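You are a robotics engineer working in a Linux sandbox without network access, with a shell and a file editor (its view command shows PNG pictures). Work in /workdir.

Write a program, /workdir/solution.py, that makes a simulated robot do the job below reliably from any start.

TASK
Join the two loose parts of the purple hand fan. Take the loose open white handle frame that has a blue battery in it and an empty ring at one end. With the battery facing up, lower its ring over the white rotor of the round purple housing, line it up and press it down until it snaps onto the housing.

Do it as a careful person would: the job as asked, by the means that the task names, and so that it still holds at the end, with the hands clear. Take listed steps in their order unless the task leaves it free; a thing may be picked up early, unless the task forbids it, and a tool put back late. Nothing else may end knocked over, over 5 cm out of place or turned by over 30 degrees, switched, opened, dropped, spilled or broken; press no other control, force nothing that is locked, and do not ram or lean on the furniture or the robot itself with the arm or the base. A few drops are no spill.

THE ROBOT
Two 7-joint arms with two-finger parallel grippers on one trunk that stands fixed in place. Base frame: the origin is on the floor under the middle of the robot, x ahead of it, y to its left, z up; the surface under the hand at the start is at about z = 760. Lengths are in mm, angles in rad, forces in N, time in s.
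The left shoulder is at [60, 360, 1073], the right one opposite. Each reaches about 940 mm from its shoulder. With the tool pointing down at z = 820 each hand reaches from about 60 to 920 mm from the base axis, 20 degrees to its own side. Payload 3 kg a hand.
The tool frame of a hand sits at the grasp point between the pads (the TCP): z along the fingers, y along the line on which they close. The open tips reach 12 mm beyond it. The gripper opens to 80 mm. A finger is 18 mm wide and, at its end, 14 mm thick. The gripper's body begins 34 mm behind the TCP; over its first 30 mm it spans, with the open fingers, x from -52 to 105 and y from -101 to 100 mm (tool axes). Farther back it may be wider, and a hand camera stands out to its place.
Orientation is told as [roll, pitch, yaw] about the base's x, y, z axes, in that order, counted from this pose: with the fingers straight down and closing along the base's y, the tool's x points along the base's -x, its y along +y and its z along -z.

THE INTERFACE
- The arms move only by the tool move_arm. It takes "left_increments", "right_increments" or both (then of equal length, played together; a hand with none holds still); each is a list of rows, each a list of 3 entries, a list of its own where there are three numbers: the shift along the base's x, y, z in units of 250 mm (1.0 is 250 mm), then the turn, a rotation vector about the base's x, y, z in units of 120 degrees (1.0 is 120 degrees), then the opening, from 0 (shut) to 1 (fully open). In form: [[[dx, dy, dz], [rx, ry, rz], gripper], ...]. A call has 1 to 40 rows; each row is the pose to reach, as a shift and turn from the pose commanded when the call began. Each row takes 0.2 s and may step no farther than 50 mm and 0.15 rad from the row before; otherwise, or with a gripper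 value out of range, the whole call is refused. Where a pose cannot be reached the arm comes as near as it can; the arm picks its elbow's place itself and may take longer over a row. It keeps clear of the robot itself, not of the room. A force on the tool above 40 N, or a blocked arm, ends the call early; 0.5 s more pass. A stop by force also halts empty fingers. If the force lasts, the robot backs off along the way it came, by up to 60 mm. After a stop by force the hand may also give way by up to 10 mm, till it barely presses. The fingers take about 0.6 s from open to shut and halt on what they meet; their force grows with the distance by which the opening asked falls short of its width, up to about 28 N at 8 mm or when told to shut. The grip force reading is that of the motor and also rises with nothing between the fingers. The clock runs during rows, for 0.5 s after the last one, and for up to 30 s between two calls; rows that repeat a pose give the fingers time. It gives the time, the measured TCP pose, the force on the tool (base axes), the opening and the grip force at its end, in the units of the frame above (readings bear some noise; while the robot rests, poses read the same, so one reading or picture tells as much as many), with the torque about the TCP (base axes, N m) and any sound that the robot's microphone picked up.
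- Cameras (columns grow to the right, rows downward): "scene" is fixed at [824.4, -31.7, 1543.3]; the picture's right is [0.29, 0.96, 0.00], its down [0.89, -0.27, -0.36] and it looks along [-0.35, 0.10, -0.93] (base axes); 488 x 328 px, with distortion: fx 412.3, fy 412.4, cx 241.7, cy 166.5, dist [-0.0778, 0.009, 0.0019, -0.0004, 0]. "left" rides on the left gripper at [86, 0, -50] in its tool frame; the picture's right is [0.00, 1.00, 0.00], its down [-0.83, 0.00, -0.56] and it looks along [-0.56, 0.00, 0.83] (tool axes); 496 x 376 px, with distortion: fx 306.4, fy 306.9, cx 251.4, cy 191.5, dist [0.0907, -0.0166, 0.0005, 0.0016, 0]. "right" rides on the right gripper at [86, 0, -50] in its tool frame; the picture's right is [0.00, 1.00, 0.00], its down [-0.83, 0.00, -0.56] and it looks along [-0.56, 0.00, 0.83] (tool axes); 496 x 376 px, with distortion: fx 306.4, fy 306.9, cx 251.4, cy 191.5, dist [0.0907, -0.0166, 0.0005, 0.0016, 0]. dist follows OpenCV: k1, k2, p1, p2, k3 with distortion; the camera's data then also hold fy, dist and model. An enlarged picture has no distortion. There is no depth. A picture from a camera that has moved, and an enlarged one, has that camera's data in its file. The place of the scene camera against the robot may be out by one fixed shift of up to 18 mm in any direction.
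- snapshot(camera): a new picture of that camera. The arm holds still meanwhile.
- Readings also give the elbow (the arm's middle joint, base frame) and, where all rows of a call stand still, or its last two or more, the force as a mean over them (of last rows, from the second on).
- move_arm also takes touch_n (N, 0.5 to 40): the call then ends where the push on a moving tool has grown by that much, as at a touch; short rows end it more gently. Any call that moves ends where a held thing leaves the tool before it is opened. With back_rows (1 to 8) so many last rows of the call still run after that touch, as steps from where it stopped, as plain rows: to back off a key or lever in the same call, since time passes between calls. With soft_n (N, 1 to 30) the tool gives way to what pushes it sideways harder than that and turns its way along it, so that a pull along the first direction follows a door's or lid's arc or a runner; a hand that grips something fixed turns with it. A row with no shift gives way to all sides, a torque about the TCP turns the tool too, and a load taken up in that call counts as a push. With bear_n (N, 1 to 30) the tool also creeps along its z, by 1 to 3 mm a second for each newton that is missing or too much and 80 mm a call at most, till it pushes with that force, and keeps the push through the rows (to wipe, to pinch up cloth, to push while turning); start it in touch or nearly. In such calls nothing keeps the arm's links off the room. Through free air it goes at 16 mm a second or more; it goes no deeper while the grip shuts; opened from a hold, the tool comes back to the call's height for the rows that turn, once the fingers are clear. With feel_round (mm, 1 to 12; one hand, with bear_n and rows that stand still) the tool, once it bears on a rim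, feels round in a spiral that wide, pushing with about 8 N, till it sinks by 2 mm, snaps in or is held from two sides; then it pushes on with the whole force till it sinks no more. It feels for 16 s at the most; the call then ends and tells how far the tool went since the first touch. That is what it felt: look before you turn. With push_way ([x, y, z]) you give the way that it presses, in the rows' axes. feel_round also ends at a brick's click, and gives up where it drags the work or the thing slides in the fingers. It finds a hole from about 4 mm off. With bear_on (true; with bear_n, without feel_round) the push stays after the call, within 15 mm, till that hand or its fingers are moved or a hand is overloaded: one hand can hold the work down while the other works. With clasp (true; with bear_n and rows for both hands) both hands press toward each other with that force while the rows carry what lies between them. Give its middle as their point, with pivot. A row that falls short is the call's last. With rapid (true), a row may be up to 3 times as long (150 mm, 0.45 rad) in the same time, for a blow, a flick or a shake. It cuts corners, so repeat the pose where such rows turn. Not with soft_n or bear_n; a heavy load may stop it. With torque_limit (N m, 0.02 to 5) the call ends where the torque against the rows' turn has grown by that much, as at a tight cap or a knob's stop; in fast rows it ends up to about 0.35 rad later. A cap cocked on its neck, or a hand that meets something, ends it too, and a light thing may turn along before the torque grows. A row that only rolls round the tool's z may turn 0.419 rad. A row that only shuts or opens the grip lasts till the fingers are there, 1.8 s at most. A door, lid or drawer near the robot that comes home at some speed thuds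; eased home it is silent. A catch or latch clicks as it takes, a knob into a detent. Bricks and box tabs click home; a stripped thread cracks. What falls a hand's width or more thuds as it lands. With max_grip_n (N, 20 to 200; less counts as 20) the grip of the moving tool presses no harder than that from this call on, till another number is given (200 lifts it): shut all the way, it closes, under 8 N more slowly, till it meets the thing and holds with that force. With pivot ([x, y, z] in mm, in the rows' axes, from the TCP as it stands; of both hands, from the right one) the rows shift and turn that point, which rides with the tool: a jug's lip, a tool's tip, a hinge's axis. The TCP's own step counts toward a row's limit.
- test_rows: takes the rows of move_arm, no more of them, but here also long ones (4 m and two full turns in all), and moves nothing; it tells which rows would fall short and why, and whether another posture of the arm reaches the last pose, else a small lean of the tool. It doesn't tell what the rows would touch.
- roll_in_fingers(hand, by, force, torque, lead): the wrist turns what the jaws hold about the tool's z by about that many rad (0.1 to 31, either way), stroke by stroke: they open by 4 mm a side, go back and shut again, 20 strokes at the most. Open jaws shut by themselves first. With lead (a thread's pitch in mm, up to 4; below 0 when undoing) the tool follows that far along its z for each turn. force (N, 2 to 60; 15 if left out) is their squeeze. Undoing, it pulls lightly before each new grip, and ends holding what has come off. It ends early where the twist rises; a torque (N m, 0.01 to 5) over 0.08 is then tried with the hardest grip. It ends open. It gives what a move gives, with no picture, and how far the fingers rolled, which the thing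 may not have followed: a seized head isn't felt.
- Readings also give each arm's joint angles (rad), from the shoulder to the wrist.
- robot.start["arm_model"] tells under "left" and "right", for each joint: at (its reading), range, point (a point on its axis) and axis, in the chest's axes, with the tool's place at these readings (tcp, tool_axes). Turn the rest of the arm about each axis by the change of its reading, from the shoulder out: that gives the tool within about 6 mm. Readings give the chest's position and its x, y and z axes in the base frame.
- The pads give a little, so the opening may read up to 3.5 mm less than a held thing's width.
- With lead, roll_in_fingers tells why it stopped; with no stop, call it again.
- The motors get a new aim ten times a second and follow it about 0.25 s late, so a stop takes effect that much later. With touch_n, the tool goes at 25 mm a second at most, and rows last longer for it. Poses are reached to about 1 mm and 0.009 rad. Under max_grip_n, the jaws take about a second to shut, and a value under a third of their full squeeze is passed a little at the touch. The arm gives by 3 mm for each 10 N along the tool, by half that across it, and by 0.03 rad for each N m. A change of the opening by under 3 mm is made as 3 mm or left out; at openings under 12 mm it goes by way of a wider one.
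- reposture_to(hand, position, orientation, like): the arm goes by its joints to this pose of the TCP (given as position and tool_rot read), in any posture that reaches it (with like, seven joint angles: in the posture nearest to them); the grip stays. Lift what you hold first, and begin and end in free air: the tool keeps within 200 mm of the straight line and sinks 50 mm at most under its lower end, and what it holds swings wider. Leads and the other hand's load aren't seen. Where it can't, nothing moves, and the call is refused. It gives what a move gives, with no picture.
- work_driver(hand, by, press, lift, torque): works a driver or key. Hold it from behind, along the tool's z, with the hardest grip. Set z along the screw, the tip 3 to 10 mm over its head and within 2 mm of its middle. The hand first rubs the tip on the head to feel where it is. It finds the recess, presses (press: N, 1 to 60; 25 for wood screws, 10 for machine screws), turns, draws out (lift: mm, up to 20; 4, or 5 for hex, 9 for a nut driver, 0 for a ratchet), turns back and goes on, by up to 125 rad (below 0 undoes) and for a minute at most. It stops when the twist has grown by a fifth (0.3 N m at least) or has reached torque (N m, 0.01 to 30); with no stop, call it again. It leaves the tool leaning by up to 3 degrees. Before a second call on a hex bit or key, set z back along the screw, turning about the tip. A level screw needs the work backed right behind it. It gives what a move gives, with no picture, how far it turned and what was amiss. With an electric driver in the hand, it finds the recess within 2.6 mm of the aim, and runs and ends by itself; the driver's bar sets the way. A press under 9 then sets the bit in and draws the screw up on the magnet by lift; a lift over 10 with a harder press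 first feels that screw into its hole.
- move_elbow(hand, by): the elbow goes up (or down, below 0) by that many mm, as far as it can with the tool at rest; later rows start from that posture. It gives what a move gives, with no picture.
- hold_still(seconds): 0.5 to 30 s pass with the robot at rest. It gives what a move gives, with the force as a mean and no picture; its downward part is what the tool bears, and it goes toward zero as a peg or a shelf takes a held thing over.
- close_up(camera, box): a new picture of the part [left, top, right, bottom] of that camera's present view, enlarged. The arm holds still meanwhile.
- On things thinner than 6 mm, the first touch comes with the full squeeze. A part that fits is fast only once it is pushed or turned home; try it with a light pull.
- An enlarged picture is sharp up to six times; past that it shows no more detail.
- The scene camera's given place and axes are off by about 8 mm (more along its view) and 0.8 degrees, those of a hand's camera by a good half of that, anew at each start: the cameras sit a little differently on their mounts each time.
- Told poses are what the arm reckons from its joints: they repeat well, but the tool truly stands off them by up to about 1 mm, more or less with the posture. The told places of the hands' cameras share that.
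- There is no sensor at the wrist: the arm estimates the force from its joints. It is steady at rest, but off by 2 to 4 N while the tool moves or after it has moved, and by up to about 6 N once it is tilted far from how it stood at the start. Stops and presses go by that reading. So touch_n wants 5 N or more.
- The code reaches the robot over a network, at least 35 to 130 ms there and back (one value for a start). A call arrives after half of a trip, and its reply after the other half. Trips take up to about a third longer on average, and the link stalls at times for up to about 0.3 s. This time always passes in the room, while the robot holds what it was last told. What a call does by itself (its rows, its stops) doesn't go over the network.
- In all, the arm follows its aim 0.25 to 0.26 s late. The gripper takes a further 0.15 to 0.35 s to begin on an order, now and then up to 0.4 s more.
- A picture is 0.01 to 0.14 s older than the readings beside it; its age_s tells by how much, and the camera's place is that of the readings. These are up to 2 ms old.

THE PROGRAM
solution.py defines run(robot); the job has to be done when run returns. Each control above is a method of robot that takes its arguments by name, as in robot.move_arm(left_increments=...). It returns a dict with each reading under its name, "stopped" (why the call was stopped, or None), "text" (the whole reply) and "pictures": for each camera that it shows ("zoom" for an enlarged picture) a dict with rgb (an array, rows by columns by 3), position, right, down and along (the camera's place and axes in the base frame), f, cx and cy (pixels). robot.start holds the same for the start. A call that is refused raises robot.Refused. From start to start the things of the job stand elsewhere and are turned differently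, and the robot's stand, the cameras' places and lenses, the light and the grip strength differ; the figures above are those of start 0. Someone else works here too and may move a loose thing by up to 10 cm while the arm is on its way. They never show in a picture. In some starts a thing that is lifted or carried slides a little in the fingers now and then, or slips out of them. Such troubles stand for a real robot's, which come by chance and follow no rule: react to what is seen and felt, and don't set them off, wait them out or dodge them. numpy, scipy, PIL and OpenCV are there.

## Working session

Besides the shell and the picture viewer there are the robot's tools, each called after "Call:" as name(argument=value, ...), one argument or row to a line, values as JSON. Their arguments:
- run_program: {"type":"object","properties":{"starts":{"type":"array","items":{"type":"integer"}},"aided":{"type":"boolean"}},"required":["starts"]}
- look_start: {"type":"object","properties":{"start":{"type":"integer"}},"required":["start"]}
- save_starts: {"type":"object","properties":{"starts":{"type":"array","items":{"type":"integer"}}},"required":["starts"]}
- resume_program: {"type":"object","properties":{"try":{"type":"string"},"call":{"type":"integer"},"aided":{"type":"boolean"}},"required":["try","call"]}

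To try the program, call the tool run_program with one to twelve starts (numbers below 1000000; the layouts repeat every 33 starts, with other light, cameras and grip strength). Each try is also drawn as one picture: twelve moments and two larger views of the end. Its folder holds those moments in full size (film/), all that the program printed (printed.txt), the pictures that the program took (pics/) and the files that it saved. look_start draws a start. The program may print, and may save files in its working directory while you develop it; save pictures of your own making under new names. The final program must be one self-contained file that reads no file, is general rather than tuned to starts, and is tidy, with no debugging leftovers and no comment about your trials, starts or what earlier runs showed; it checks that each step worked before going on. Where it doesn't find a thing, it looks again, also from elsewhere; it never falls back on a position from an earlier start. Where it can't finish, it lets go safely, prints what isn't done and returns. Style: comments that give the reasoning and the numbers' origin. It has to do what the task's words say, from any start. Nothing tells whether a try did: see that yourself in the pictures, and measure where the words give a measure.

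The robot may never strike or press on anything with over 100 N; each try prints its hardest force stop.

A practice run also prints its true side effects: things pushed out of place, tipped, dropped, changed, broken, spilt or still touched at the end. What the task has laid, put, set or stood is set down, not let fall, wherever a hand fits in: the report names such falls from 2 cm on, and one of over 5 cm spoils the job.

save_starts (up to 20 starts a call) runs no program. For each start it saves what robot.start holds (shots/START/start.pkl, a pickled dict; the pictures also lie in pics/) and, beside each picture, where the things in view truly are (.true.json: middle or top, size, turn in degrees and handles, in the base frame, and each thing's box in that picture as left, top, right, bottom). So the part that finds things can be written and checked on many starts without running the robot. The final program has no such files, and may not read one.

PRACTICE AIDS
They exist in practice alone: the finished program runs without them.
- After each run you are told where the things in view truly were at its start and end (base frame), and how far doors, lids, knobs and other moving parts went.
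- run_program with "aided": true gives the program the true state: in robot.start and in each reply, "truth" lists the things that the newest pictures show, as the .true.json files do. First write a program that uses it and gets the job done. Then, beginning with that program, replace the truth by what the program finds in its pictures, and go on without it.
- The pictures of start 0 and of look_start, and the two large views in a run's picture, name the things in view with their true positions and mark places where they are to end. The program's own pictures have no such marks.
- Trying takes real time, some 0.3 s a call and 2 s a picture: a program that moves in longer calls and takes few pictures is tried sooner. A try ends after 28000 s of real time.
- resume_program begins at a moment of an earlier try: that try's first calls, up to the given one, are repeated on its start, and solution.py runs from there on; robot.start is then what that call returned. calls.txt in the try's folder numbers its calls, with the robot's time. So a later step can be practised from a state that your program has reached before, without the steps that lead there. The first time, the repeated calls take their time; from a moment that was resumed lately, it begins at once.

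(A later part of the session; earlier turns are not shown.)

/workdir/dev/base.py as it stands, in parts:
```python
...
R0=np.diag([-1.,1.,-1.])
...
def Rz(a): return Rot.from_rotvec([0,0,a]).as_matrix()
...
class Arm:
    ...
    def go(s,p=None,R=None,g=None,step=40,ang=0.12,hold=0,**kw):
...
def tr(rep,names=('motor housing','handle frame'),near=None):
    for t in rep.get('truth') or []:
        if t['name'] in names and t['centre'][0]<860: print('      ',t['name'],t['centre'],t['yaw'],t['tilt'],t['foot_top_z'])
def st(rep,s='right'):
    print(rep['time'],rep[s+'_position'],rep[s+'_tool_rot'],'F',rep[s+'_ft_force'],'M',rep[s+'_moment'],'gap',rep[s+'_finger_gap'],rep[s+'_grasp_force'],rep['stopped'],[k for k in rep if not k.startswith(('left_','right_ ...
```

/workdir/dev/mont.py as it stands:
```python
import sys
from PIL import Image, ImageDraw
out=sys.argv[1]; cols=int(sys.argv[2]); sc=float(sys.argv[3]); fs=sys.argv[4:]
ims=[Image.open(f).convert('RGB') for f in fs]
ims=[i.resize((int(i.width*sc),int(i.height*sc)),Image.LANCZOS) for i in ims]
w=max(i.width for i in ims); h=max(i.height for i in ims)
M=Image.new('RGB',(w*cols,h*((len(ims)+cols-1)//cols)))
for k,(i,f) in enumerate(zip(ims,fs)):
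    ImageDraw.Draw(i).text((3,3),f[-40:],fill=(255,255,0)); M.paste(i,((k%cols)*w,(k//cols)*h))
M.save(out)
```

```bash
cd /workdir; d=$(ls -d runs/* | tail -1); cat $d/printed.txt;  f=($d/pics/*right.png); echo ${#f[@]}; python3 dev/mont.py dev/m.png 3 1.0 ${f[@]:1:4} ${f[7]} ${f[9]} ${f[11]} ${f[-2]} ${f[-1]}
```

```text
9.9 [753.3, -19.2, 773.5] [0.002, -0.002, 2.353] F [1.6, 0.2, 0.8] M [0.09, 0.15, -0.03] gap 54.0 0.0 None ["right joints allow a turn about the tool's z of"] []
12.1 [753.4, -19.2, 773.7] [0.002, 0.0, 2.36] F [0.2, 0.2, 0.0] M [-0.03, 0.02, -0.02] gap 33.2 25.9 None ["right joints allow a turn about the tool's z of"] []
13.7 [753.6, -19.1, 835.2] [0.002, 0.0, 2.36] F [0.2, 0.9, -0.8] M [-0.1, 0.08, 0.0] gap 33.2 25.8 None ["right joints allow a turn about the tool's z of"] []
15.7 [746.9, -170.5, 835.7] [0.002, 0.002, 1.658] F [-0.4, 1.3, 0.6] M [-0.04, -0.04, -0.07] gap 33.2 25.4 None ["right joints allow a turn about the tool's z of"] []
       motor housing [752.0, -226.0, 773.0] -175.0 0 [760.0, 786.0]
       handle frame [747.0, -175.0, 833.0] -176.0 0 [822.0, 843.0]
17.4 [747.1, -170.8, 805.3] [0.0, 0.002, 1.66] F [-0.3, 1.0, 1.2] M [-0.05, -0.09, -0.19] gap 33.2 26.2 None ["right joints allow a turn about the tool's z of"] []
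18.8 [747.2, -170.9, 793.8] [0.0, 0.002, 1.66] F [2.7, 1.4, 1.5] M [-0.15, 0.31, 0.14] gap 33.2 26.1 None ["right joints allow a turn about the tool's z of"] []
       motor housing [752.0, -226.0, 773.0] -175.0 0 [760.0, 786.0]
       handle frame [747.0, -175.0, 791.0] -176.0 0 [780.0, 802.0]
20.1 [747.3, -171.0, 793.9] [0.0, 0.002, 1.66] F [2.7, 1.3, 1.5] M [-0.13, 0.32, 0.15] gap 33.2 26.0 None ["right joints allow a turn about the tool's z of"] []
       motor housing [752.0, -226.0, 773.0] -175.0 0 [760.0, 786.0]
       handle frame [747.0, -175.0, 791.0] -176.0 0 [780.0, 802.0]
21.3 [747.3, -170.7, 792.3] [0.0, 0.002, 1.66] F [1.7, -0.3, 1.9] M [0.05, 0.29, 0.05] gap 33.2 26.3 None ["right joints allow a turn about the tool's z of"] []
22.5 [747.3, -170.9, 791.4] [0.0, 0.002, 1.66] F [1.0, 0.9, 1.9] M [-0.19, 0.06, 0.0] gap 33.2 26.3 None ["right joints allow a turn about the tool's z of"] []
       motor housing [752.0, -226.0, 773.0] -175.0 0 [760.0, 786.0]
       handle frame [747.0, -175.0, 788.0] -176.0 0 [778.0, 799.0]
23.8 [747.2, -170.9, 790.1] [0.0, 0.002, 1.66] F [0.0, 0.7, -0.1] M [-0.08, 0.05, -0.03] gap 33.2 26.3 None ["right joints allow a turn about the tool's z of"] []
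25.0 [747.2, -170.9, 789.9] [0.002, 0.003, 1.66] F [0.3, 0.8, 1.1] M [-0.11, 0.08, -0.02] gap 33.2 26.2 None ["right joints allow a turn about the tool's z of"] []
       motor housing [752.0, -226.0, 773.0] -175.0 0 [760.0, 786.0]
       handle frame [747.0, -175.0, 787.0] -176.0 0 [776.0, 798.0]
26.3 [747.3, -170.8, 789.8] [0.002, 0.007, 1.658] F [-0.2, 1.6, 3.7] M [-0.1, 0.13, 0.06] gap 33.2 26.2 None ["right joints allow a turn about the tool's z of"] []
27.5 [747.3, -170.8, 789.7] [0.002, 0.007, 1.66] F [-1.0, 0.9, 5.6] M [-0.24, 0.14, 0.06] gap 33.2 26.1 None ["right joints allow a turn about the tool's z of"] []
       motor housing [752.0, -226.0, 773.0] -176.0 0 [760.0, 786.0]
       handle frame [748.0, -175.0, 787.0] -175.0 0 [776.0, 798.0]
28.8 [747.5, -170.4, 789.7] [0.003, 0.009, 1.658] F [-3.2, 1.7, 8.1] M [-0.47, 0.14, 0.02] gap 33.2 26.1 None ["right joints allow a turn about the tool's z of"] []
29.9 [747.2, -170.3, 786.4] [0.003, 0.005, 1.66] F [-0.3, -1.4, 8.1] M [-0.04, -0.09, 0.16] gap 33.2 25.8 None ["right joints allow a turn about the tool's z of"] []
       motor housing [752.0, -227.0, 773.0] -178.0 0 [760.0, 786.0]
       handle frame [748.0, -175.0, 784.0] -175.0 1 [772.0, 796.0]
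31.2 [747.2, -170.4, 786.5] [-0.001, 0.005, 1.66] F [-0.5, -1.1, 4.3] M [-0.05, -0.12, -0.02] gap 33.2 26.1 None ["right joints allow a turn about the tool's z of"] []
32.4 [747.6, -170.5, 786.1] [0.0, 0.009, 1.658] F [-1.2, -1.4, 6.9] M [0.01, -0.13, -0.11] gap 33.2 25.9 None ["right joints allow a turn about the tool's z of"] []
       motor housing [752.0, -227.0, 773.0] -178.0 0 [760.0, 786.0]
       handle frame [748.0, -175.0, 783.0] -175.0 1 [771.0, 796.0]
33.7 [747.8, -170.5, 785.7] [-0.002, 0.01, 1.658] F [-1.1, -2.4, 7.5] M [0.0, -0.13, -0.13] gap 33.2 25.7 None ["right joints allow a turn about the tool's z of"] []
SHORT None [ 747.11927841 -170.21309691  781.        ] [ 747.8 -170.3  785.6]
34.9 [747.8, -170.3, 785.6] [-0.002, 0.01, 1.658] F [-0.9, -2.2, 7.3] M [0.0, -0.15, -0.12] gap 33.2 26.0 None ["right joints allow a turn about the tool's z of"] []
       motor housing [752.0, -226.0, 773.0] -178.0 0 [760.0, 786.0]
       handle frame [748.0, -175.0, 783.0] -175.0 2 [770.0, 796.0]
SHORT None [ 747.11927841 -170.21309691  780.        ] [ 747.6 -170.2  784.9]
36.2 [747.6, -170.2, 784.9] [-0.002, 0.012, 1.658] F [-1.3, -2.6, 8.5] M [-0.18, -0.08, -0.23] gap 33.2 25.7 None ["right joints allow a turn about the tool's z of"] []
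SHORT None [ 747.11927841 -170.21309691  779.        ] [ 747.7 -170.4  784. ]
37.4 [747.7, -170.4, 784.0] [-0.002, 0.01, 1.66] F [-1.0, -1.0, 10.2] M [-0.21, -0.25, -0.07] gap 33.2 26.2 None ["right joints allow a turn about the tool's z of"] []
       motor housing [752.0, -226.0, 773.0] -177.0 0 [760.0, 786.0]
       handle frame [748.0, -175.0, 781.0] -175.0 4 [765.0, 797.0]
SHORT None [ 747.11927841 -170.21309691  778.        ] [ 747.9 -170.2  783.9]
38.7 [747.9, -170.2, 783.9] [0.0, 0.01, 1.656] F [-3.4, -0.9, 12.1] M [-0.18, 0.02, -0.21] gap 33.2 25.8 None ["right joints allow a turn about the tool's z of"] []
SHORT None [ 747.11927841 -170.21309691  777.        ] [ 747.8 -170.1  783.7]
39.9 [747.8, -170.1, 783.7] [-0.003, 0.01, 1.66] F [-2.2, -1.1, 13.1] M [-0.13, -0.07, -0.11] gap 33.2 25.9 None ["right joints allow a turn about the tool's z of"] []
       motor housing [752.0, -226.0, 773.0] -177.0 1 [760.0, 787.0]
       handle frame [748.0, -174.0, 781.0] -175.0 4 [764.0, 798.0]
SHORT None [ 747.11927841 -170.21309691  776.        ] [ 747.7 -169.4  782.3]
41.2 [747.7, -169.4, 782.3] [-0.002, 0.009, 1.66] F [-3.3, 0.3, 12.2] M [-0.11, -0.23, -0.13] gap 33.4 25.8 None ["right joints allow a turn about the tool's z of"] []
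SHORT None [ 747.11927841 -170.21309691  775.        ] [ 748.  -169.4  782.3]
42.3 [748.0, -169.4, 782.3] [-0.002, 0.007, 1.66] F [-4.0, -1.2, 14.6] M [-0.08, -0.19, -0.13] gap 33.4 26.0 None ["right joints allow a turn about the tool's z of"] []
       motor housing [753.0, -225.0, 774.0] -177.0 3 [760.0, 789.0]
       handle frame [748.0, -173.0, 780.0] -175.0 7 [760.0, 801.0]
45.0 [747.4, -170.3, 805.2] [0.0, 0.002, 1.66] F [2.5, -0.4, -1.6] M [-0.1, 0.17, -0.09] gap 33.4 25.6 None ["right joints allow a turn about the tool's z of"] []
       motor housing [751.0, -227.0, 773.0] -179.0 0 [760.0, 786.0]
       handle frame [748.0, -175.0, 803.0] -175.0 7 [783.0, 823.0]
15
```

View /workdir/dev/m.png

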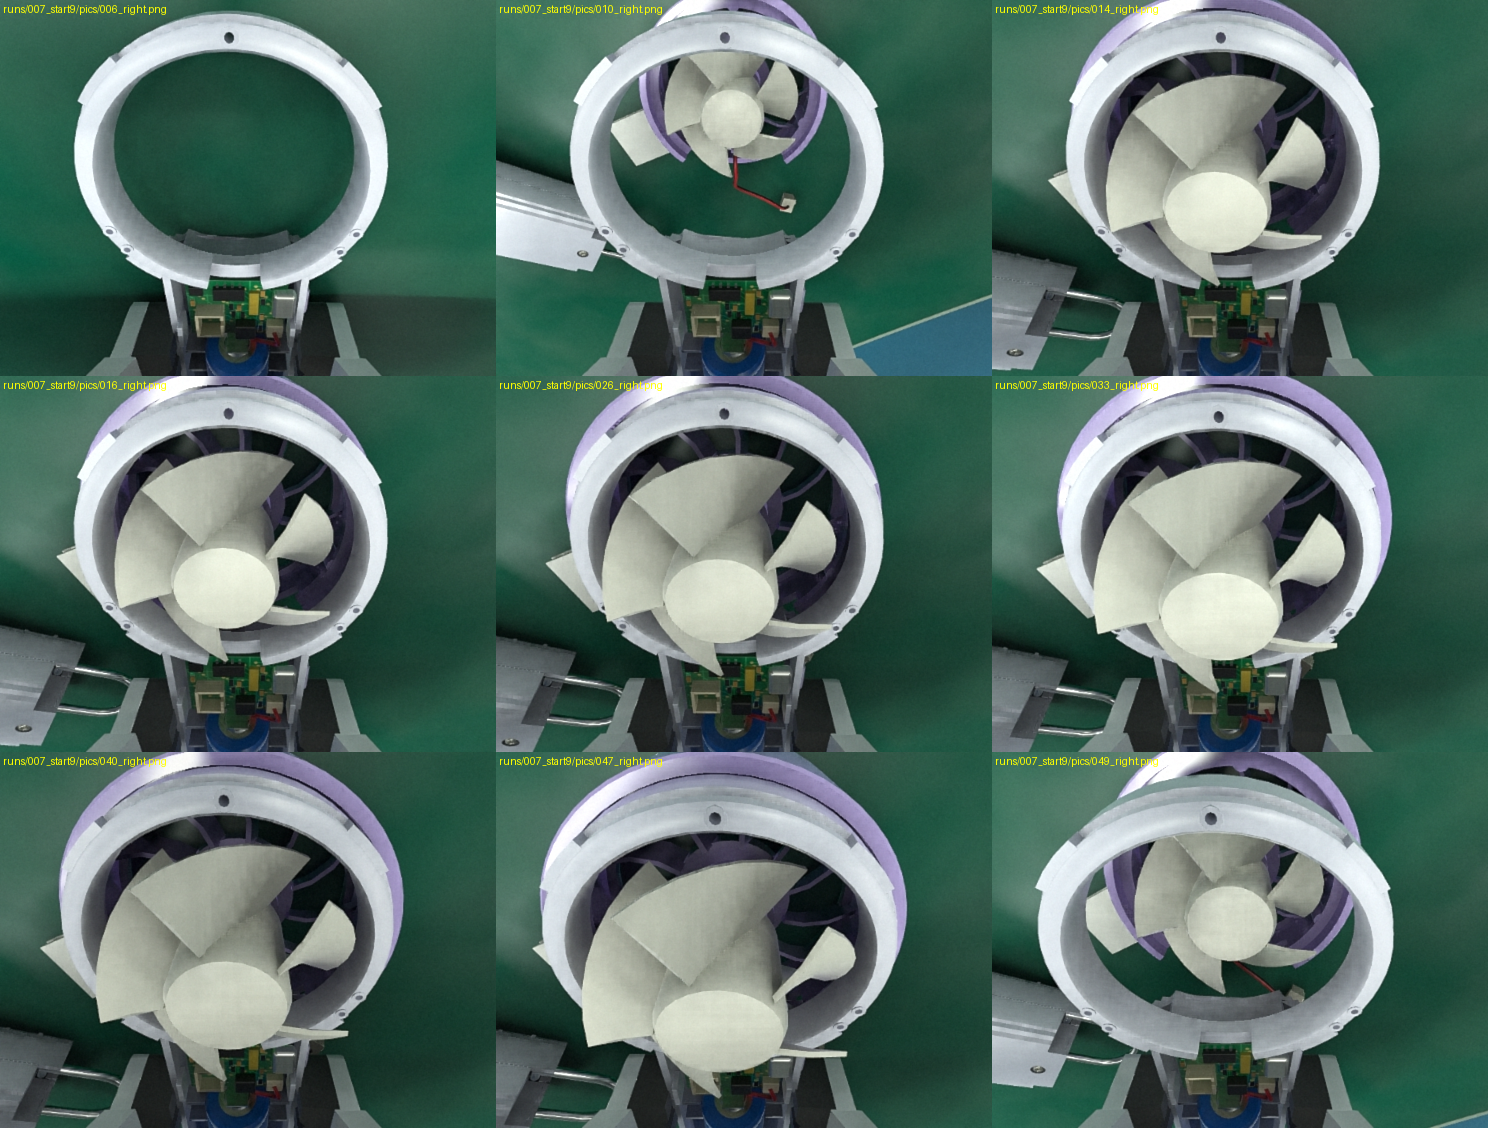

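```bash
cd /workdir; sed -n 15,30p runs/007_start9/calls.txt; sed -i "s/,\[k for k in rep if not k.startswith(('left_','right_','chest','time','stopped','text','pictures','truth'))\]/,[k for k in rep if not k.startswith(('left','right','chest','time','stopped','text','pictures','truth'))]/" dev/base.py; cat dev/base.py > solution.py; cat >> solution.py <<'E'
def run(robot):
    a=Arm(robot,'right')
    a.p[2]=785
    psi=np.radians(95); u=np.array([np.cos(psi),np.sin(psi),0])
    a.g=0
    st(a.go(g=0.6,hold=4))
    tr(robot.snapshot(camera='right'))
    st(a.go(a.p+[0,0,50],step=10))
    rep=robot.snapshot(camera='right'); tr(rep)
    H=np.array([752,-226.5,760.])
    st(a.go(H+[0,0,75],g=46/80,hold=3))
    tr(robot.snapshot(camera='right'))
    st(a.go(H+[0,0,52],step=5,hold=1))
    tr(robot.snapshot(camera='right'))
    for z in np.arange(50,30,-1.5):
        rep=a.go(H+[0,0,z],hold=2); st(rep)
        tr(robot.snapshot(camera='right'))
        if rep['stopped']: break
    st(a.go(H+[0,0,90],step=8,hold=2))
    tr(robot.snapshot(camera='right'))
E
```

```text
15 22.5 s move_arm
16 22.6 s snapshot
17 23.8 s move_arm
18 25.0 s move_arm
19 25.1 s snapshot
20 26.3 s move_arm
21 27.5 s move_arm
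22 27.6 s snapshot
23 28.8 s move_arm
24 29.9 s move_arm
25 30.0 s snapshot
26 31.2 s move_arm
27 32.4 s move_arm
28 32.5 s snapshot
29 33.7 s move_arm
30 34.9 s move_arm
```

Call:
resume_program(
  try="runs/007_start9",
  call=25,
  aided=true,
)

```text
start 9: the program ran to its end; ended at 58 s after 38 calls; force stops 0; side effects: none; picture: runs/008_start9/film.png
truly, at the start (base frame, mm): motor housing middle [752.0, -226.0, 773.0], turned -175.0 degrees; small screw middle [479.0, -450.0, 761.0], turned 16.0 degrees; screw tray middle [634.0, -443.0, 773.0], turned -129.0 degrees; battery cell middle [733.0, 3.0, 772.0], turned -135.0 degrees; small screw middle [486.0, -473.0, 761.0], turned 36.0 degrees; small screw middle [494.0, -477.0, 761.0], turned -109.0 degrees; small screw middle [490.0, -479.0, 761.0], turned -123.0 degrees; small screw middle [495.0, -487.0, 761.0], turned 71.0 degrees; small screw middle [517.0, -492.0, 761.0], turned -94.0 degrees; small screw middle [509.0, -493.0, 761.0], turned -67.0 degrees; small screw middle [488.0, -488.0, 761.0], turned 50.0 degrees; small screw middle [502.0, -494.0, 761.0], turned 142.0 degrees; small screw middle [482.0, -486.0, 761.0], turned -118.0 degrees; small screw middle [470.0, -480.0, 761.0], turned -159.0 degrees; small screw middle [491.0, -494.0, 761.0], turned -23.0 degrees; small screw middle [503.0, -499.0, 761.0], turned -6.0 degrees
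truly, at the end (base frame, mm): motor housing middle [752.0, -224.0, 776.0], turned -180.0 degrees; fan rotor middle [752.0, -221.0, 796.0], turned to -0.3 degrees (shut 0.0, open 360.0); motor lead middle [743.0, -188.0, 770.0]; cooling plate middle [789.0, -202.0, 762.0], turned 124.0 degrees; handle frame middle [750.0, -171.0, 781.0], turned -178.0 degrees; motor plug middle [723.0, -173.0, 764.0], turned 163.0 degrees; battery cell middle [748.0, -136.0, 777.0], turned -178.0 degrees; round hanging loop middle [800.0, -147.0, 769.0], turned -115.0 degrees; handle frame middle [879.0, -185.0, 781.0], turned -115.0 degrees; rear shell middle [879.0, -185.0, 793.0], turned -115.0 degrees; fan rotor middle [924.0, -206.0, 796.0], turned to -0.0 degrees (shut 0.0, open 360.0); square hanging loop middle [593.0, -262.0, 761.0], turned 159.0 degrees; cooling plate middle [913.0, -170.0, 762.0], turned -153.0 degrees; screw tray middle [709.0, -396.0, 773.0], turned -131.0 degrees; screw tray middle [634.0, -443.0, 773.0], turned -129.0 degrees; rear shell middle [942.0, -447.0, 779.0], turned -135.0 degrees
truly, parts that move: fan button slides from 0 (shut) to 1 (open) mm: -0 at the start, -0 to -0 on the way, -0 at the end; fan rotor turns from 0 (shut) to 360 (open) degrees: 0 at the start, -0.3 to 0 on the way, -0.3 at the end; fan rotor turns from 0 (shut) to 360 (open) degrees: -0 at the start, -0 to -0 on the way, -0 at the end; fan rotor turns from 0 (shut) to 360 (open) degrees: 0.2 at the start, -0.3 to 0.2 on the way, -0.3 at the end; fan rotor turns from 0 (shut) to 360 (open) degrees: 0 at the start, 0 to 0 on the way, 0 at the end; fan rotor turns from 0 (shut) to 360 (open) degrees: -0.3 at the start, -0.3 to -0.3 on the way, -0.3 at the end; fan rotor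 turns from 0 (shut) to 360 (open) degrees: -0.3 at the start, -0.3 to -0.3 on the way, -0.3 at the end; fan rotor turns from 0 (shut) to 360 (open) degrees: -0.3 at the start, -0.3 to -0.3 on the way, -0.3 at the end
     motor housing [752.0, -227.0, 773.0] -177.0 0 [760.0, 786.0]
       handle frame [748.0, -175.0, 784.0] -175.0 0 [773.0, 795.0]
48.0 [752.2, -226.2, 803.3] [0.0, 0.004, 1.659] F [-0.7, -1.1, 9.1] M [0.18, -0.02, -0.04] gap 45.2 0.0 None [] []
       motor housing [752.0, -227.0, 773.0] -177.0 0 [760.0, 786.0]
       handle frame [748.0, -175.0, 784.0] -175.0 0 [773.0, 795.0]
SHORT None [ 752.  -226.5  798. ] [ 752.2 -225.6  803.2]
49.3 [752.2, -225.6, 803.2] [-0.002, 0.004, 1.658] F [0.0, -2.2, 10.6] M [0.17, 0.0, -0.04] gap 45.2 0.0 None [] []
       motor housing [752.0, -227.0, 773.0] -177.0 0 [760.0, 786.0]
       handle frame [748.0, -175.0, 784.0] -175.0 0 [773.0, 795.0]
SHORT None [ 752.  -226.5  796.5] [ 752.3 -225.4  803.1]
50.5 [752.3, -225.4, 803.1] [-0.004, 0.003, 1.66] F [-0.2, -1.4, 13.7] M [0.17, 0.0, -0.04] gap 45.2 0.1 None [] []
       motor housing [752.0, -226.0, 773.0] -177.0 0 [760.0, 786.0]
       handle frame [748.0, -175.0, 784.0] -175.0 0 [773.0, 795.0]
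SHORT None [ 752.  -226.5  795. ] [ 752.5 -225.2  803. ]
51.8 [752.5, -225.2, 803.0] [-0.005, 0.003, 1.66] F [-0.5, -1.5, 15.3] M [0.17, 0.01, -0.03] gap 45.2 0.1 None [] []
       motor housing [753.0, -226.0, 773.0] -177.0 0 [760.0, 786.0]
       handle frame [748.0, -174.0, 784.0] -175.0 0 [773.0, 795.0]
SHORT None [ 752.  -226.5  793.5] [ 752.7 -225.3  803.1]
53.1 [752.7, -225.3, 803.1] [-0.005, 0.003, 1.66] F [-1.1, -1.6, 17.0] M [0.16, 0.04, -0.04] gap 45.2 0.2 None [] []
       motor housing [753.0, -226.0, 773.0] -177.0 0 [760.0, 786.0]
       handle frame [749.0, -174.0, 784.0] -175.0 0 [773.0, 795.0]
SHORT None [ 752.  -226.5  792. ] [ 752.8 -225.4  802.1]
54.4 [752.8, -225.4, 802.1] [-0.004, 0.003, 1.66] F [-1.6, -0.9, 18.1] M [0.12, 0.08, 0.06] gap 45.2 0.0 None ['heard'] ['heard: snap']
       motor housing [753.0, -226.0, 773.0] -177.0 0 [760.0, 786.0]
       handle frame [749.0, -174.0, 783.0] -175.0 0 [772.0, 794.0]
SHORT None [ 752.  -226.5  790.5] [ 753.2 -225.2  802.1]
55.7 [753.2, -225.2, 802.1] [-0.004, 0.003, 1.66] F [-3.0, -1.6, 20.1] M [0.1, 0.11, 0.05] gap 45.2 0.0 None [] []
       motor housing [753.0, -226.0, 773.0] -177.0 0 [760.0, 786.0]
       handle frame [749.0, -174.0, 783.0] -175.0 0 [772.0, 794.0]
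58.4 [751.4, -225.6, 849.8] [0.002, 0.004, 1.66] F [0.2, 0.7, -0.8] M [0.06, 0.01, 0.02] gap 45.2 0.0 None [] []
       motor housing [752.0, -224.0, 776.0] -180.0 7 [760.0, 793.0]
       handle frame [750.0, -171.0, 781.0] -178.0 7 [760.0, 801.0]
```

```bash
cd /workdir; d=$(ls -d runs/* | tail -1); echo $d; f=($d/pics/*right.png); echo ${#f[@]}; python3 dev/mont.py dev/m.png 3 1.0 ${f[@]:1:4} ${f[7]} ${f[9]} ${f[11]} ${f[-2]} ${f[-1]}; cat $d/printed.txt | sed 's/right joints allow a turn about the tool.s z of//' | head -40
```

```text
runs/008_start9
20
32.3 [747.5, -170.8, 786.7] [0.0, 0.004, 1.659] F [-1.2, -0.2, -0.5] M [0.17, -0.16, 0.01] gap 48.3 0.0 None [] []
       motor housing [752.0, -228.0, 773.0] -177.0 0 [760.0, 786.0]
       handle frame [748.0, -176.0, 780.0] -175.0 7 [760.0, 801.0]
34.0 [747.2, -170.9, 835.0] [0.002, 0.004, 1.659] F [-0.1, 2.1, 1.7] M [-0.21, -0.11, -0.09] gap 48.3 0.0 None [] []
       motor housing [752.0, -228.0, 773.0] -177.0 0 [760.0, 786.0]
       handle frame [748.0, -176.0, 780.0] -175.0 7 [760.0, 801.0]
35.6 [751.6, -226.2, 835.1] [0.002, 0.004, 1.659] F [1.1, -0.1, 0.9] M [0.03, 0.14, 0.03] gap 45.2 0.0 None [] []
       motor housing [752.0, -228.0, 773.0] -177.0 0 [760.0, 786.0]
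       handle frame [748.0, -176.0, 780.0] -175.0 7 [760.0, 801.0]
37.5 [751.3, -226.1, 812.1] [0.002, 0.004, 1.659] F [1.0, 1.0, 2.9] M [0.06, 0.12, -0.05] gap 45.2 0.1 None [] []
       motor housing [752.0, -228.0, 773.0] -177.0 0 [760.0, 786.0]
       handle frame [748.0, -176.0, 780.0] -175.0 7 [760.0, 801.0]
38.8 [751.6, -225.9, 810.2] [0.002, 0.004, 1.659] F [0.3, 0.2, 2.2] M [-0.04, 0.03, -0.07] gap 45.2 0.0 None [] []
       motor housing [752.0, -228.0, 773.0] -177.0 0 [760.0, 786.0]
       handle frame [748.0, -176.0, 780.0] -175.0 7 [760.0, 801.0]
40.1 [751.5, -226.0, 808.7] [0.002, 0.004, 1.659] F [1.4, -0.9, 1.6] M [0.16, 0.26, 0.11] gap 45.2 0.0 None [] []
       motor housing [752.0, -228.0, 773.0] -177.0 0 [760.0, 786.0]
       handle frame [748.0, -176.0, 780.0] -175.0 7 [760.0, 801.0]
41.4 [751.4, -225.9, 807.3] [0.002, 0.004, 1.659] F [0.5, -0.3, 0.3] M [0.1, 0.06, 0.06] gap 45.2 0.0 None [] []
       motor housing [752.0, -228.0, 773.0] -177.0 0 [760.0, 786.0]
       handle frame [748.0, -176.0, 780.0] -175.0 7 [760.0, 801.0]
42.8 [751.6, -226.0, 806.5] [0.002, 0.004, 1.659] F [1.3, -1.1, 2.3] M [0.24, 0.0, 0.03] gap 45.2 0.1 None [] []
       motor housing [752.0, -227.0, 774.0] -177.0 2 [760.0, 788.0]
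       handle frame [748.0, -175.0, 782.0] -175.0 5 [765.0, 800.0]
44.1 [751.5, -226.1, 804.6] [0.002, 0.004, 1.659] F [0.4, -1.5, 3.5] M [0.17, 0.03, -0.04] gap 45.2 0.0 None [] []
       motor housing [752.0, -227.0, 774.0] -177.0 2 [760.0, 788.0]
       handle frame [748.0, -175.0, 784.0] -175.0 2 [770.0, 797.0]
45.4 [751.8, -226.5, 803.6] [0.0, 0.004, 1.658] F [1.2, -1.4, 3.8] M [0.2, -0.06, -0.05] gap 45.2 0.0 None [] []
       motor housing [752.0, -227.0, 773.0] -177.0 0 [760.0, 786.0]
       handle frame [748.0, -175.0, 784.0] -175.0 0 [773.0, 796.0]
46.7 [751.8, -226.3, 803.4] [0.0, 0.004, 1.659] F [0.5, -0.9, 5.3] M [0.19, -0.04, -0.03] gap 45.2 0.1 None [] []
       motor housing [752.0, -227.0, 773.0] -177.0 0 [760.0, 786.0]
       handle frame [748.0, -175.0, 784.0] -175.0 0 [773.0, 795.0]
48.0 [752.2, -226.2, 803.3] [0.0, 0.004, 1.659] F [-0.7, -1.1, 9.1] M [0.18, -0.02, -0.04] gap 45.2 0.0 None [] []
       motor housing [752.0, -227.0, 773.0] -177.0 0 [760.0, 786.0]
       handle frame [748.0, -175.0, 784.0] -175.0 0 [773.0, 795.0]
SHORT None [ 752.  -226.5  798. ] [ 752.2 -225.6  803.2]
49.3 [752.2, -225.6, 803.2] [-0.002, 0.004, 1.658] F [0.0, -2.2, 10.6] M [0.17, 0.0, -0.04] gap 45.2 0.0 None [] []
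       motor housing [752.0, -227.0, 773.0] -177.0 0 [760.0, 786.0]
       handle frame [748.0, -175.0, 784.0] -175.0 0 [773.0, 795.0]
```

View /workdir/dev/m.png

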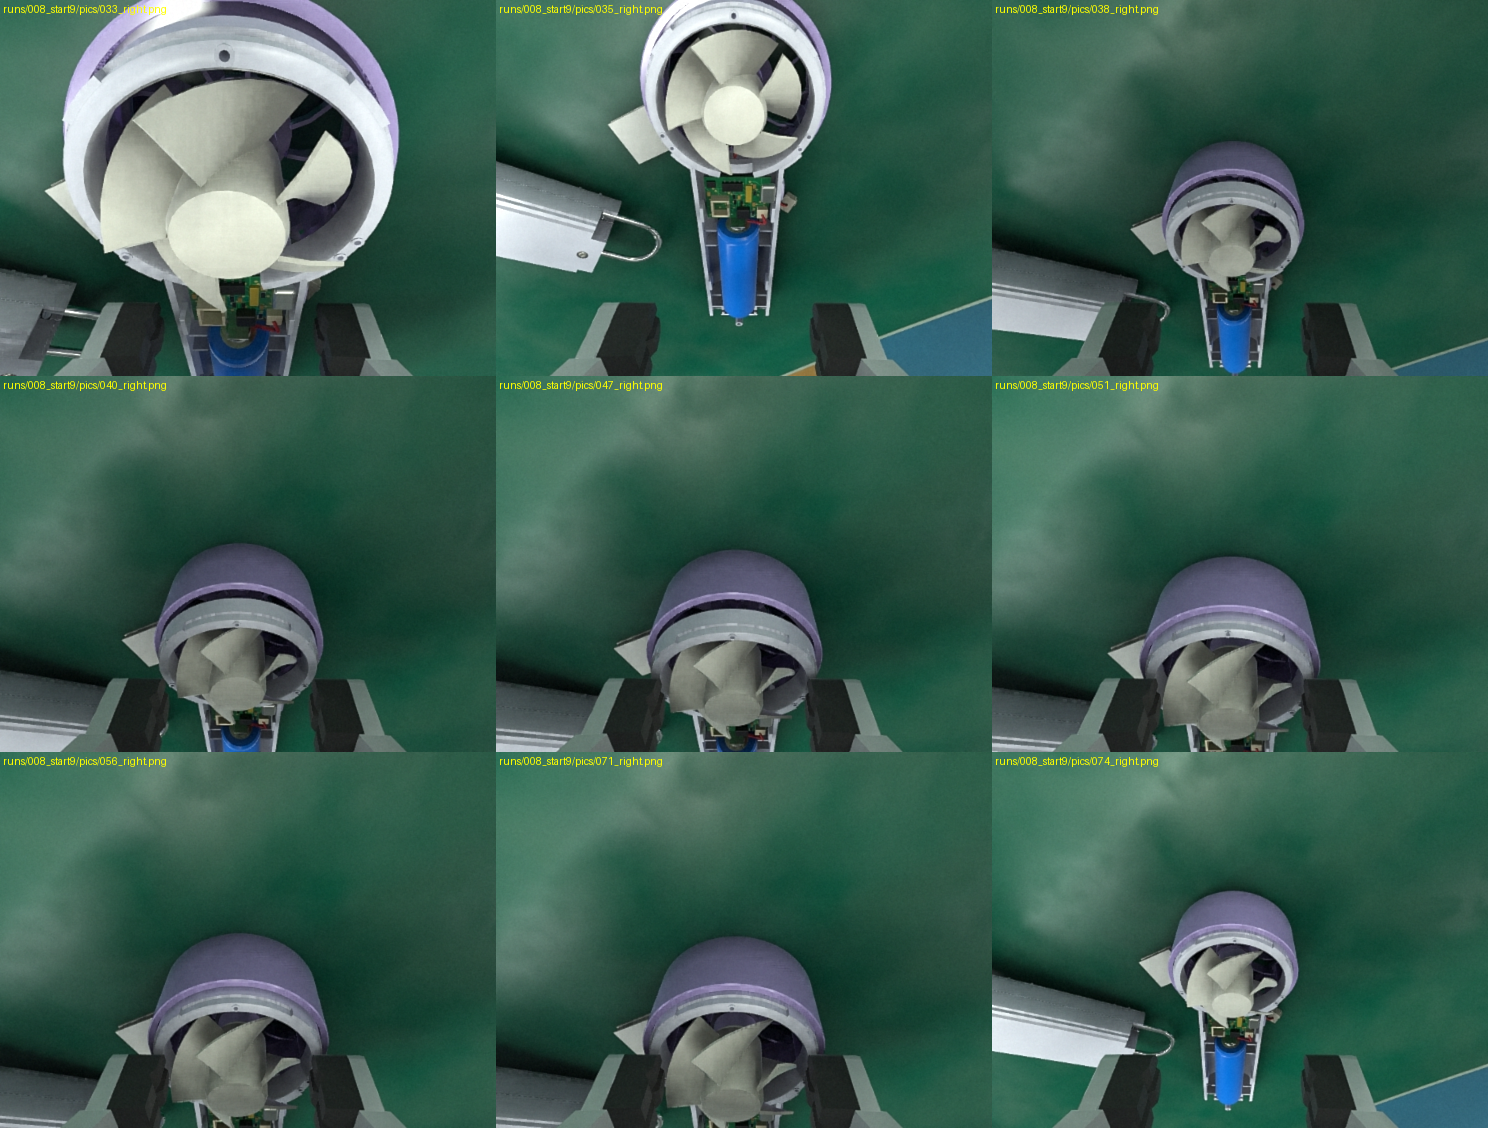

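```bash
cd /workdir; cat dev/base.py > solution.py; cat >> solution.py <<'E'
N=('motor housing','cooling plate','motor plug')
def run(robot):
    a=Arm(robot,'right'); l=Arm(robot,'left')
    l.go([450,400,1050])
    psi=np.radians(110)
    H=np.array([752,-226,760.])
    st(a.go(H+[0,0,90],Rz(psi)@R0,g=1,hold=1))
    tr(robot.snapshot(camera='right'),N)
    st(a.go(H+[0,0,26],step=10,hold=1))
    tr(robot.snapshot(camera='right'),N)
    st(a.go(g=0,hold=5))
    tr(robot.snapshot(camera='right'),N)
    st(a.go(H+[0,0,32],step=5,hold=1))
    H2=np.array([660,-170,760.])
    st(a.go(H2+[0,0,32],Rz(psi-2.2)@R0,step=15,ang=0.1,hold=1))
    tr(robot.snapshot(camera='right'),N)
    st(a.go(H2+[0,0,26],step=3,hold=1))
    st(a.go(g=1,hold=4))
    st(a.go(H2+[0,0,120],step=15,hold=1))
    tr(robot.snapshot(camera='right'),N)
E
```

```text
(no output)
```

Call:
run_program(
  starts=[9],
  aided=true,
)

```text
start 9: the program ran to its end; ended at 23 s after 14 calls; force stops 0; side effects: cooler was pushed out of place; cooler lead was pushed out of place; picture: runs/009_start9/film.png
truly, at the start (base frame, mm): motor housing middle [752.0, -226.0, 773.0], turned -175.0 degrees; small screw middle [479.0, -450.0, 761.0], turned 16.0 degrees; screw tray middle [634.0, -443.0, 773.0], turned -129.0 degrees; battery cell middle [733.0, 3.0, 772.0], turned -135.0 degrees; small screw middle [486.0, -473.0, 761.0], turned 36.0 degrees; small screw middle [494.0, -477.0, 761.0], turned -109.0 degrees; small screw middle [490.0, -479.0, 761.0], turned -123.0 degrees; small screw middle [495.0, -487.0, 761.0], turned 71.0 degrees; small screw middle [517.0, -492.0, 761.0], turned -94.0 degrees; small screw middle [509.0, -493.0, 761.0], turned -67.0 degrees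; small screw middle [488.0, -488.0, 761.0], turned 50.0 degrees; small screw middle [502.0, -494.0, 761.0], turned 142.0 degrees; small screw middle [482.0, -486.0, 761.0], turned -118.0 degrees; small screw middle [470.0, -480.0, 761.0], turned -159.0 degrees; small screw middle [491.0, -494.0, 761.0], turned -23.0 degrees; small screw middle [503.0, -499.0, 761.0], turned -6.0 degrees
truly, at the end (base frame, mm): motor housing middle [660.0, -170.0, 773.0], turned 59.0 degrees; fan rotor middle [660.0, -170.0, 793.0], turned to -0.1 degrees (shut 0.0, open 360.0); motor lead middle [697.0, -182.0, 775.0]; cooling plate middle [669.0, -211.0, 762.0], turned 44.0 degrees; motor plug middle [716.0, -171.0, 763.0], turned 62.0 degrees; square hanging loop middle [593.0, -262.0, 761.0], turned 159.0 degrees; round hanging loop middle [800.0, -147.0, 769.0], turned -115.0 degrees; fan button middle [755.0, -44.0, 768.0], slid to -0.0 (shut 0.0, open 1.0); small screw middle [695.0, -341.0, 780.0], turned -110.0 degrees; small screw middle [692.0, -345.0, 780.0], turned -97.0 degrees; small screw middle [699.0, -345.0, 780.0], turned -134.0 degrees; small screw middle [688.0, -349.0, 780.0], turned -116.0 degrees; small screw middle [696.0, -349.0, 780.0], turned -82.0 degrees; small screw middle [703.0, -348.0, 780.0], turned -77.0 degrees; small screw middle [692.0, -353.0, 780.0], turned -60.0 degrees; small screw middle [699.0, -352.0, 780.0], turned -133.0 degrees
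truly, parts that move: fan rotor turns from 0 (shut) to 360 (open) degrees: 0 at the start, 0 to 0 on the way, -0 at the end; fan rotor turns from 0 (shut) to 360 (open) degrees: -0 at the start, -0 to -0 on the way, -0 at the end; fan button slides from 0 (shut) to 1 (open) mm: -0 at the start, -0 to -0 on the way, -0 at the end; fan rotor turns from 0 (shut) to 360 (open) degrees: -0 at the start, -0 to -0 on the way, -0 at the end; fan rotor turns from 0 (shut) to 360 (open) degrees: 0.1 at the start, 0.1 to 0.1 on the way, 0.1 at the end; fan rotor turns from 0 (shut) to 360 (open) degrees: 0.1 at the start, -0.1 to 0.1 on the way, -0.1 at the end; fan rotor turns from 0 (shut) to 360 (open) degrees: -0.1 at the start, -0.1 to -0.1 on the way, -0.1 at the end
6.7 [751.8, -226.1, 849.5] [0.0, 0.002, 1.922] F [0.8, 0.8, 1.7] M [0.15, 0.12, -0.14] gap 80.0 0.1 None [] []
       motor housing [752.0, -226.0, 773.0] -175.0 0 [760.0, 786.0]
       cooling plate [790.0, -200.0, 762.0] 119.0 0 [760.0, 764.0]
       motor plug [724.0, -172.0, 763.0] 172.0 0 [760.0, 766.0]
9.0 [751.6, -226.5, 785.9] [0.0, 0.002, 1.92] F [0.8, 0.4, 0.5] M [-0.02, -0.02, -0.11] gap 80.0 0.0 None [] []
       motor housing [752.0, -226.0, 773.0] -175.0 0 [760.0, 786.0]
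       cooling plate [790.0, -200.0, 762.0] 119.0 0 [760.0, 764.0]
11.3 [751.7, -226.6, 786.1] [0.0, 0.002, 1.92] F [1.6, 0.5, 1.1] M [-0.07, -0.02, -0.09] gap 58.0 26.2 None [] []
       motor housing [752.0, -226.0, 773.0] -175.0 0 [760.0, 786.0]
       cooling plate [790.0, -200.0, 762.0] 120.0 0 [760.0, 764.0]
12.6 [751.5, -226.4, 792.0] [0.0, 0.002, 1.92] F [-0.8, 0.5, -1.6] M [-0.03, -0.08, -0.2] gap 58.0 26.7 None [] []
17.8 [660.1, -170.0, 792.0] [-0.002, 0.003, -0.275] F [0.1, 0.6, 0.3] M [0.03, 0.03, -0.1] gap 58.0 26.0 None [] []
       motor housing [660.0, -170.0, 779.0] 59.0 0 [766.0, 792.0]
       cooling plate [670.0, -211.0, 765.0] 46.0 17 [760.0, 770.0]
19.1 [659.8, -169.7, 786.3] [-0.002, 0.003, -0.275] F [-0.6, 0.4, 0.1] M [0.11, -0.24, 0.08] gap 58.0 26.2 None [] []
21.1 [659.8, -169.7, 786.4] [-0.002, 0.003, -0.284] F [-0.6, 0.9, 1.2] M [0.09, -0.25, 0.16] gap 80.0 0.0 None [] []
23.2 [659.4, -170.3, 880.2] [-0.002, 0.003, -0.284] F [-0.7, -1.2, 0.1] M [0.07, -0.1, 0.03] gap 80.0 0.0 None [] []
       motor housing [660.0, -170.0, 773.0] 59.0 0 [760.0, 786.0]
       cooling plate [669.0, -211.0, 762.0] 44.0 0 [760.0, 764.0]
       motor plug [716.0, -171.0, 763.0] 62.0 4 [760.0, 766.0]
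```

```bash
cd /workdir; d=$(ls -d runs/* | tail -1); echo $d; f=($d/pics/*right.png); echo ${#f[@]}; python3 dev/mont.py dev/m.png 3 1.0 ${f[@]}
```

```text
runs/009_start9
6
```

View /workdir/dev/m.png

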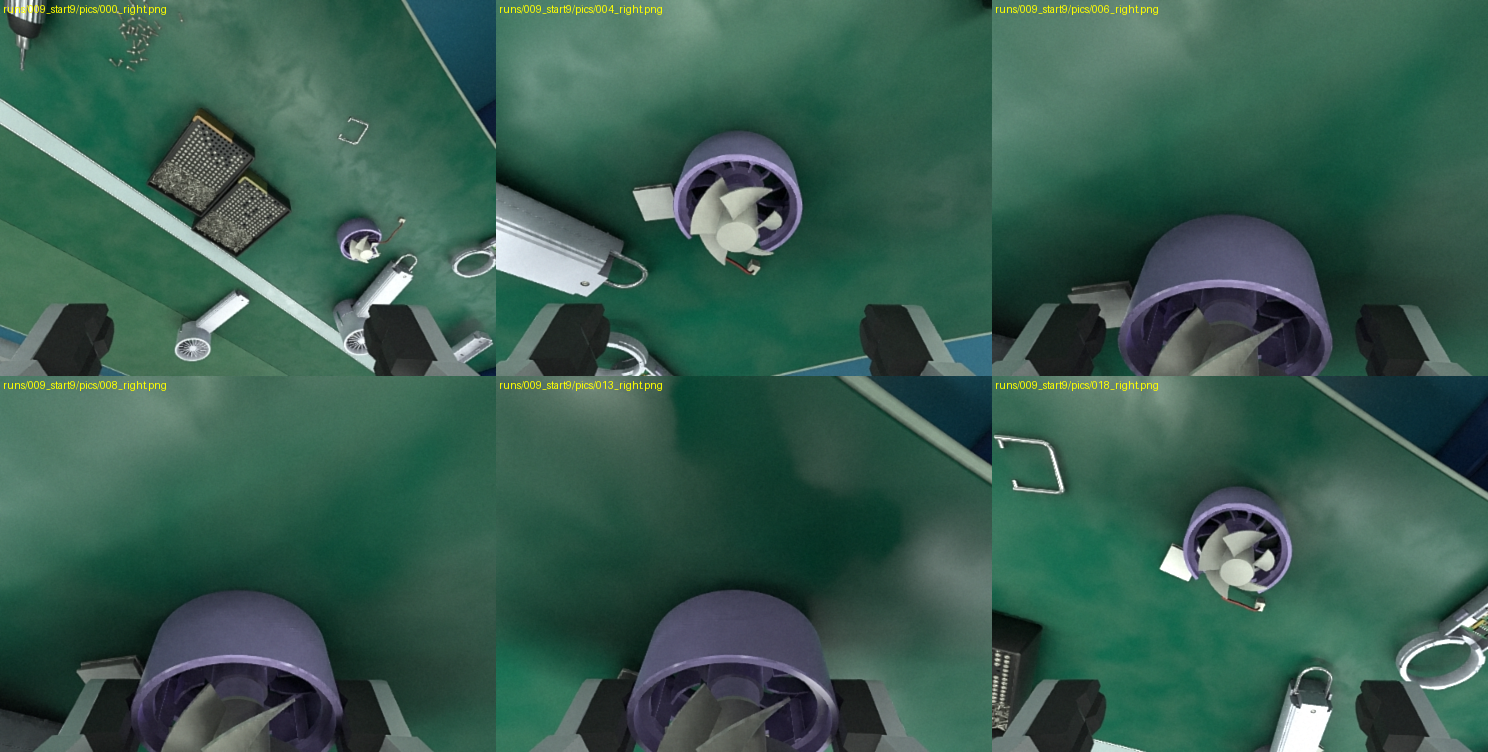

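```bash
cd /workdir
cat runs/009_start9/calls.txt; cat dev/base.py > solution.py; cat >> solution.py <<'E'
N=('motor housing','cooling plate','motor plug')
def run(robot):
    a=Arm(robot,'right'); a.g=0
    p0=a.p.copy(); R=a.R.copy()
    c=np.array([38,26,0.])/46; t=np.array([-c[1],c[0],0])
    a.go(p0+[0,0,3],step=3)
    for d in (8,16,24,32,24):
        a.go(p0+t*d+[0,0,3],step=4)
        print(d);tr(robot.snapshot(camera='right'),N)
    a.go(p0+t*d,step=3)
    a.go(g=1,hold=4)
    a.go(a.p+[0,0,90],step=15,hold=1)
    tr(robot.snapshot(camera='right'),N)
    r=robot.test_rows(right_increments=[[[0,0,0],[0,0,1.0],1],[[0.5,0,0],[0,0,1.0],1],[[1.5,0,0],[0,0,1.0],1]])
    print({k:v for k,v in r.items() if k!='truth'})
    r=robot.test_rows(right_increments=[[[0,0,0],[0,0,0.1],1]])
    print({k:v for k,v in r.items() if k!='truth'})
E
```

```text
1 2.7 s move_arm
2 6.7 s move_arm
3 6.8 s snapshot
4 9.0 s move_arm
5 9.1 s snapshot
6 11.3 s move_arm
7 11.4 s snapshot
8 12.6 s move_arm
9 17.8 s move_arm
10 17.9 s snapshot
11 19.1 s move_arm
12 21.1 s move_arm
13 23.2 s move_arm
14 23.3 s snapshot
```

Call:
resume_program(
  try="runs/009_start9",
  call=7,
  aided=true,
)

```text
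start 9: the program ran to its end; ended at 24 s after 17 calls; force stops 0; side effects: none; picture: runs/010_start9/film.png
truly, at the start (base frame, mm): motor housing middle [752.0, -226.0, 773.0], turned -175.0 degrees; small screw middle [479.0, -450.0, 761.0], turned 16.0 degrees; screw tray middle [634.0, -443.0, 773.0], turned -129.0 degrees; battery cell middle [733.0, 3.0, 772.0], turned -135.0 degrees; small screw middle [486.0, -473.0, 761.0], turned 36.0 degrees; small screw middle [494.0, -477.0, 761.0], turned -109.0 degrees; small screw middle [490.0, -479.0, 761.0], turned -123.0 degrees; small screw middle [495.0, -487.0, 761.0], turned 71.0 degrees; small screw middle [517.0, -492.0, 761.0], turned -94.0 degrees; small screw middle [509.0, -493.0, 761.0], turned -67.0 degrees; small screw middle [488.0, -488.0, 761.0], turned 50.0 degrees; small screw middle [502.0, -494.0, 761.0], turned 142.0 degrees; small screw middle [482.0, -486.0, 761.0], turned -118.0 degrees; small screw middle [470.0, -480.0, 761.0], turned -159.0 degrees; small screw middle [491.0, -494.0, 761.0], turned -23.0 degrees; small screw middle [503.0, -499.0, 761.0], turned -6.0 degrees
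truly, at the end (base frame, mm): motor housing middle [737.0, -206.0, 773.0], turned -173.0 degrees; fan rotor middle [737.0, -206.0, 793.0], turned to 0.3 degrees (shut 0.0, open 360.0); motor lead middle [725.0, -167.0, 775.0]; cooling plate middle [776.0, -190.0, 762.0], turned 94.0 degrees; motor plug middle [707.0, -153.0, 763.0], turned 175.0 degrees; handle screw middle [813.0, -154.0, 782.0], turned -115.0 degrees; round hanging loop middle [800.0, -147.0, 769.0], turned -115.0 degrees; handle frame middle [879.0, -185.0, 781.0], turned -115.0 degrees; rear shell middle [879.0, -185.0, 793.0], turned -115.0 degrees; square hanging loop middle [593.0, -262.0, 761.0], turned 159.0 degrees; fan button middle [755.0, -44.0, 768.0], slid to -0.0 (shut 0.0, open 1.0); fan rotor middle [924.0, -206.0, 796.0], turned to -0.0 degrees (shut 0.0, open 360.0); cooling plate middle [913.0, -170.0, 762.0], turned -153.0 degrees; screw tray middle [709.0, -396.0, 773.0], turned -131.0 degrees; handle frame middle [757.0, -22.0, 771.0], turned -135.0 degrees; battery cell middle [733.0, 3.0, 772.0], turned -135.0 degrees
truly, parts that move: fan rotor turns from 0 (shut) to 360 (open) degrees: 0 at the start, 0 to 0 on the way, -0 at the end; fan rotor turns from 0 (shut) to 360 (open) degrees: -0 at the start, -0 to -0 on the way, -0 at the end; fan button slides from 0 (shut) to 1 (open) mm: -0 at the start, -0 to -0 on the way, -0 at the end; fan rotor turns from 0 (shut) to 360 (open) degrees: 0 at the start, 0 to 0 on the way, 0 at the end; fan rotor turns from 0 (shut) to 360 (open) degrees: -0 at the start, -0 to -0 on the way, -0 at the end; fan rotor turns from 0 (shut) to 360 (open) degrees: -0 at the start, -0 to -0 on the way, -0 at the end; fan rotor turns from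 0 (shut) to 360 (open) degrees: -0 at the start, -0 to -0 on the way, -0 at the end; fan rotor turns from 0 (shut) to 360 (open) degrees: -0 at the start, -0 to -0 on the way, -0 at the end
8
       motor housing [747.0, -219.0, 776.0] -175.0 0 [763.0, 789.0]
       cooling plate [785.0, -200.0, 763.0] 111.0 4 [760.0, 765.0]
16
       motor housing [743.0, -213.0, 776.0] -175.0 0 [763.0, 789.0]
       cooling plate [782.0, -197.0, 763.0] 96.0 5 [760.0, 765.0]
24
       motor housing [738.0, -206.0, 776.0] -175.0 0 [763.0, 789.0]
       cooling plate [778.0, -193.0, 763.0] 81.0 6 [760.0, 766.0]
32
       motor housing [734.0, -200.0, 776.0] -175.0 0 [763.0, 788.0]
       cooling plate [775.0, -188.0, 763.0] 75.0 7 [760.0, 766.0]
24
       motor housing [738.0, -206.0, 776.0] -175.0 0 [763.0, 789.0]
       cooling plate [776.0, -189.0, 763.0] 86.0 5 [760.0, 766.0]
       motor housing [737.0, -206.0, 773.0] -173.0 0 [760.0, 786.0]
       cooling plate [776.0, -190.0, 762.0] 94.0 0 [760.0, 764.0]
       motor plug [707.0, -153.0, 763.0] 175.0 0 [760.0, 766.0]
{'stopped': None, 'text': 'right hand would fall short: row 2, 3 (row 2: joint 7 at its end (1 is at the shoulder); short by 14.0 mm and 0.0 rad; no clear posture reaches the last pose from here)', 'right hand would fall short': 'row 2, 3 (row 2: joint 7 at its end (1 is at the shoulder); short by 14.0 mm and 0.0 rad; no clear posture reaches the last pose from here)', 'pictures': {}}
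{'stopped': None, 'text': 'every row is in reach', 'every row is in reach': '', 'pictures': {}}
```

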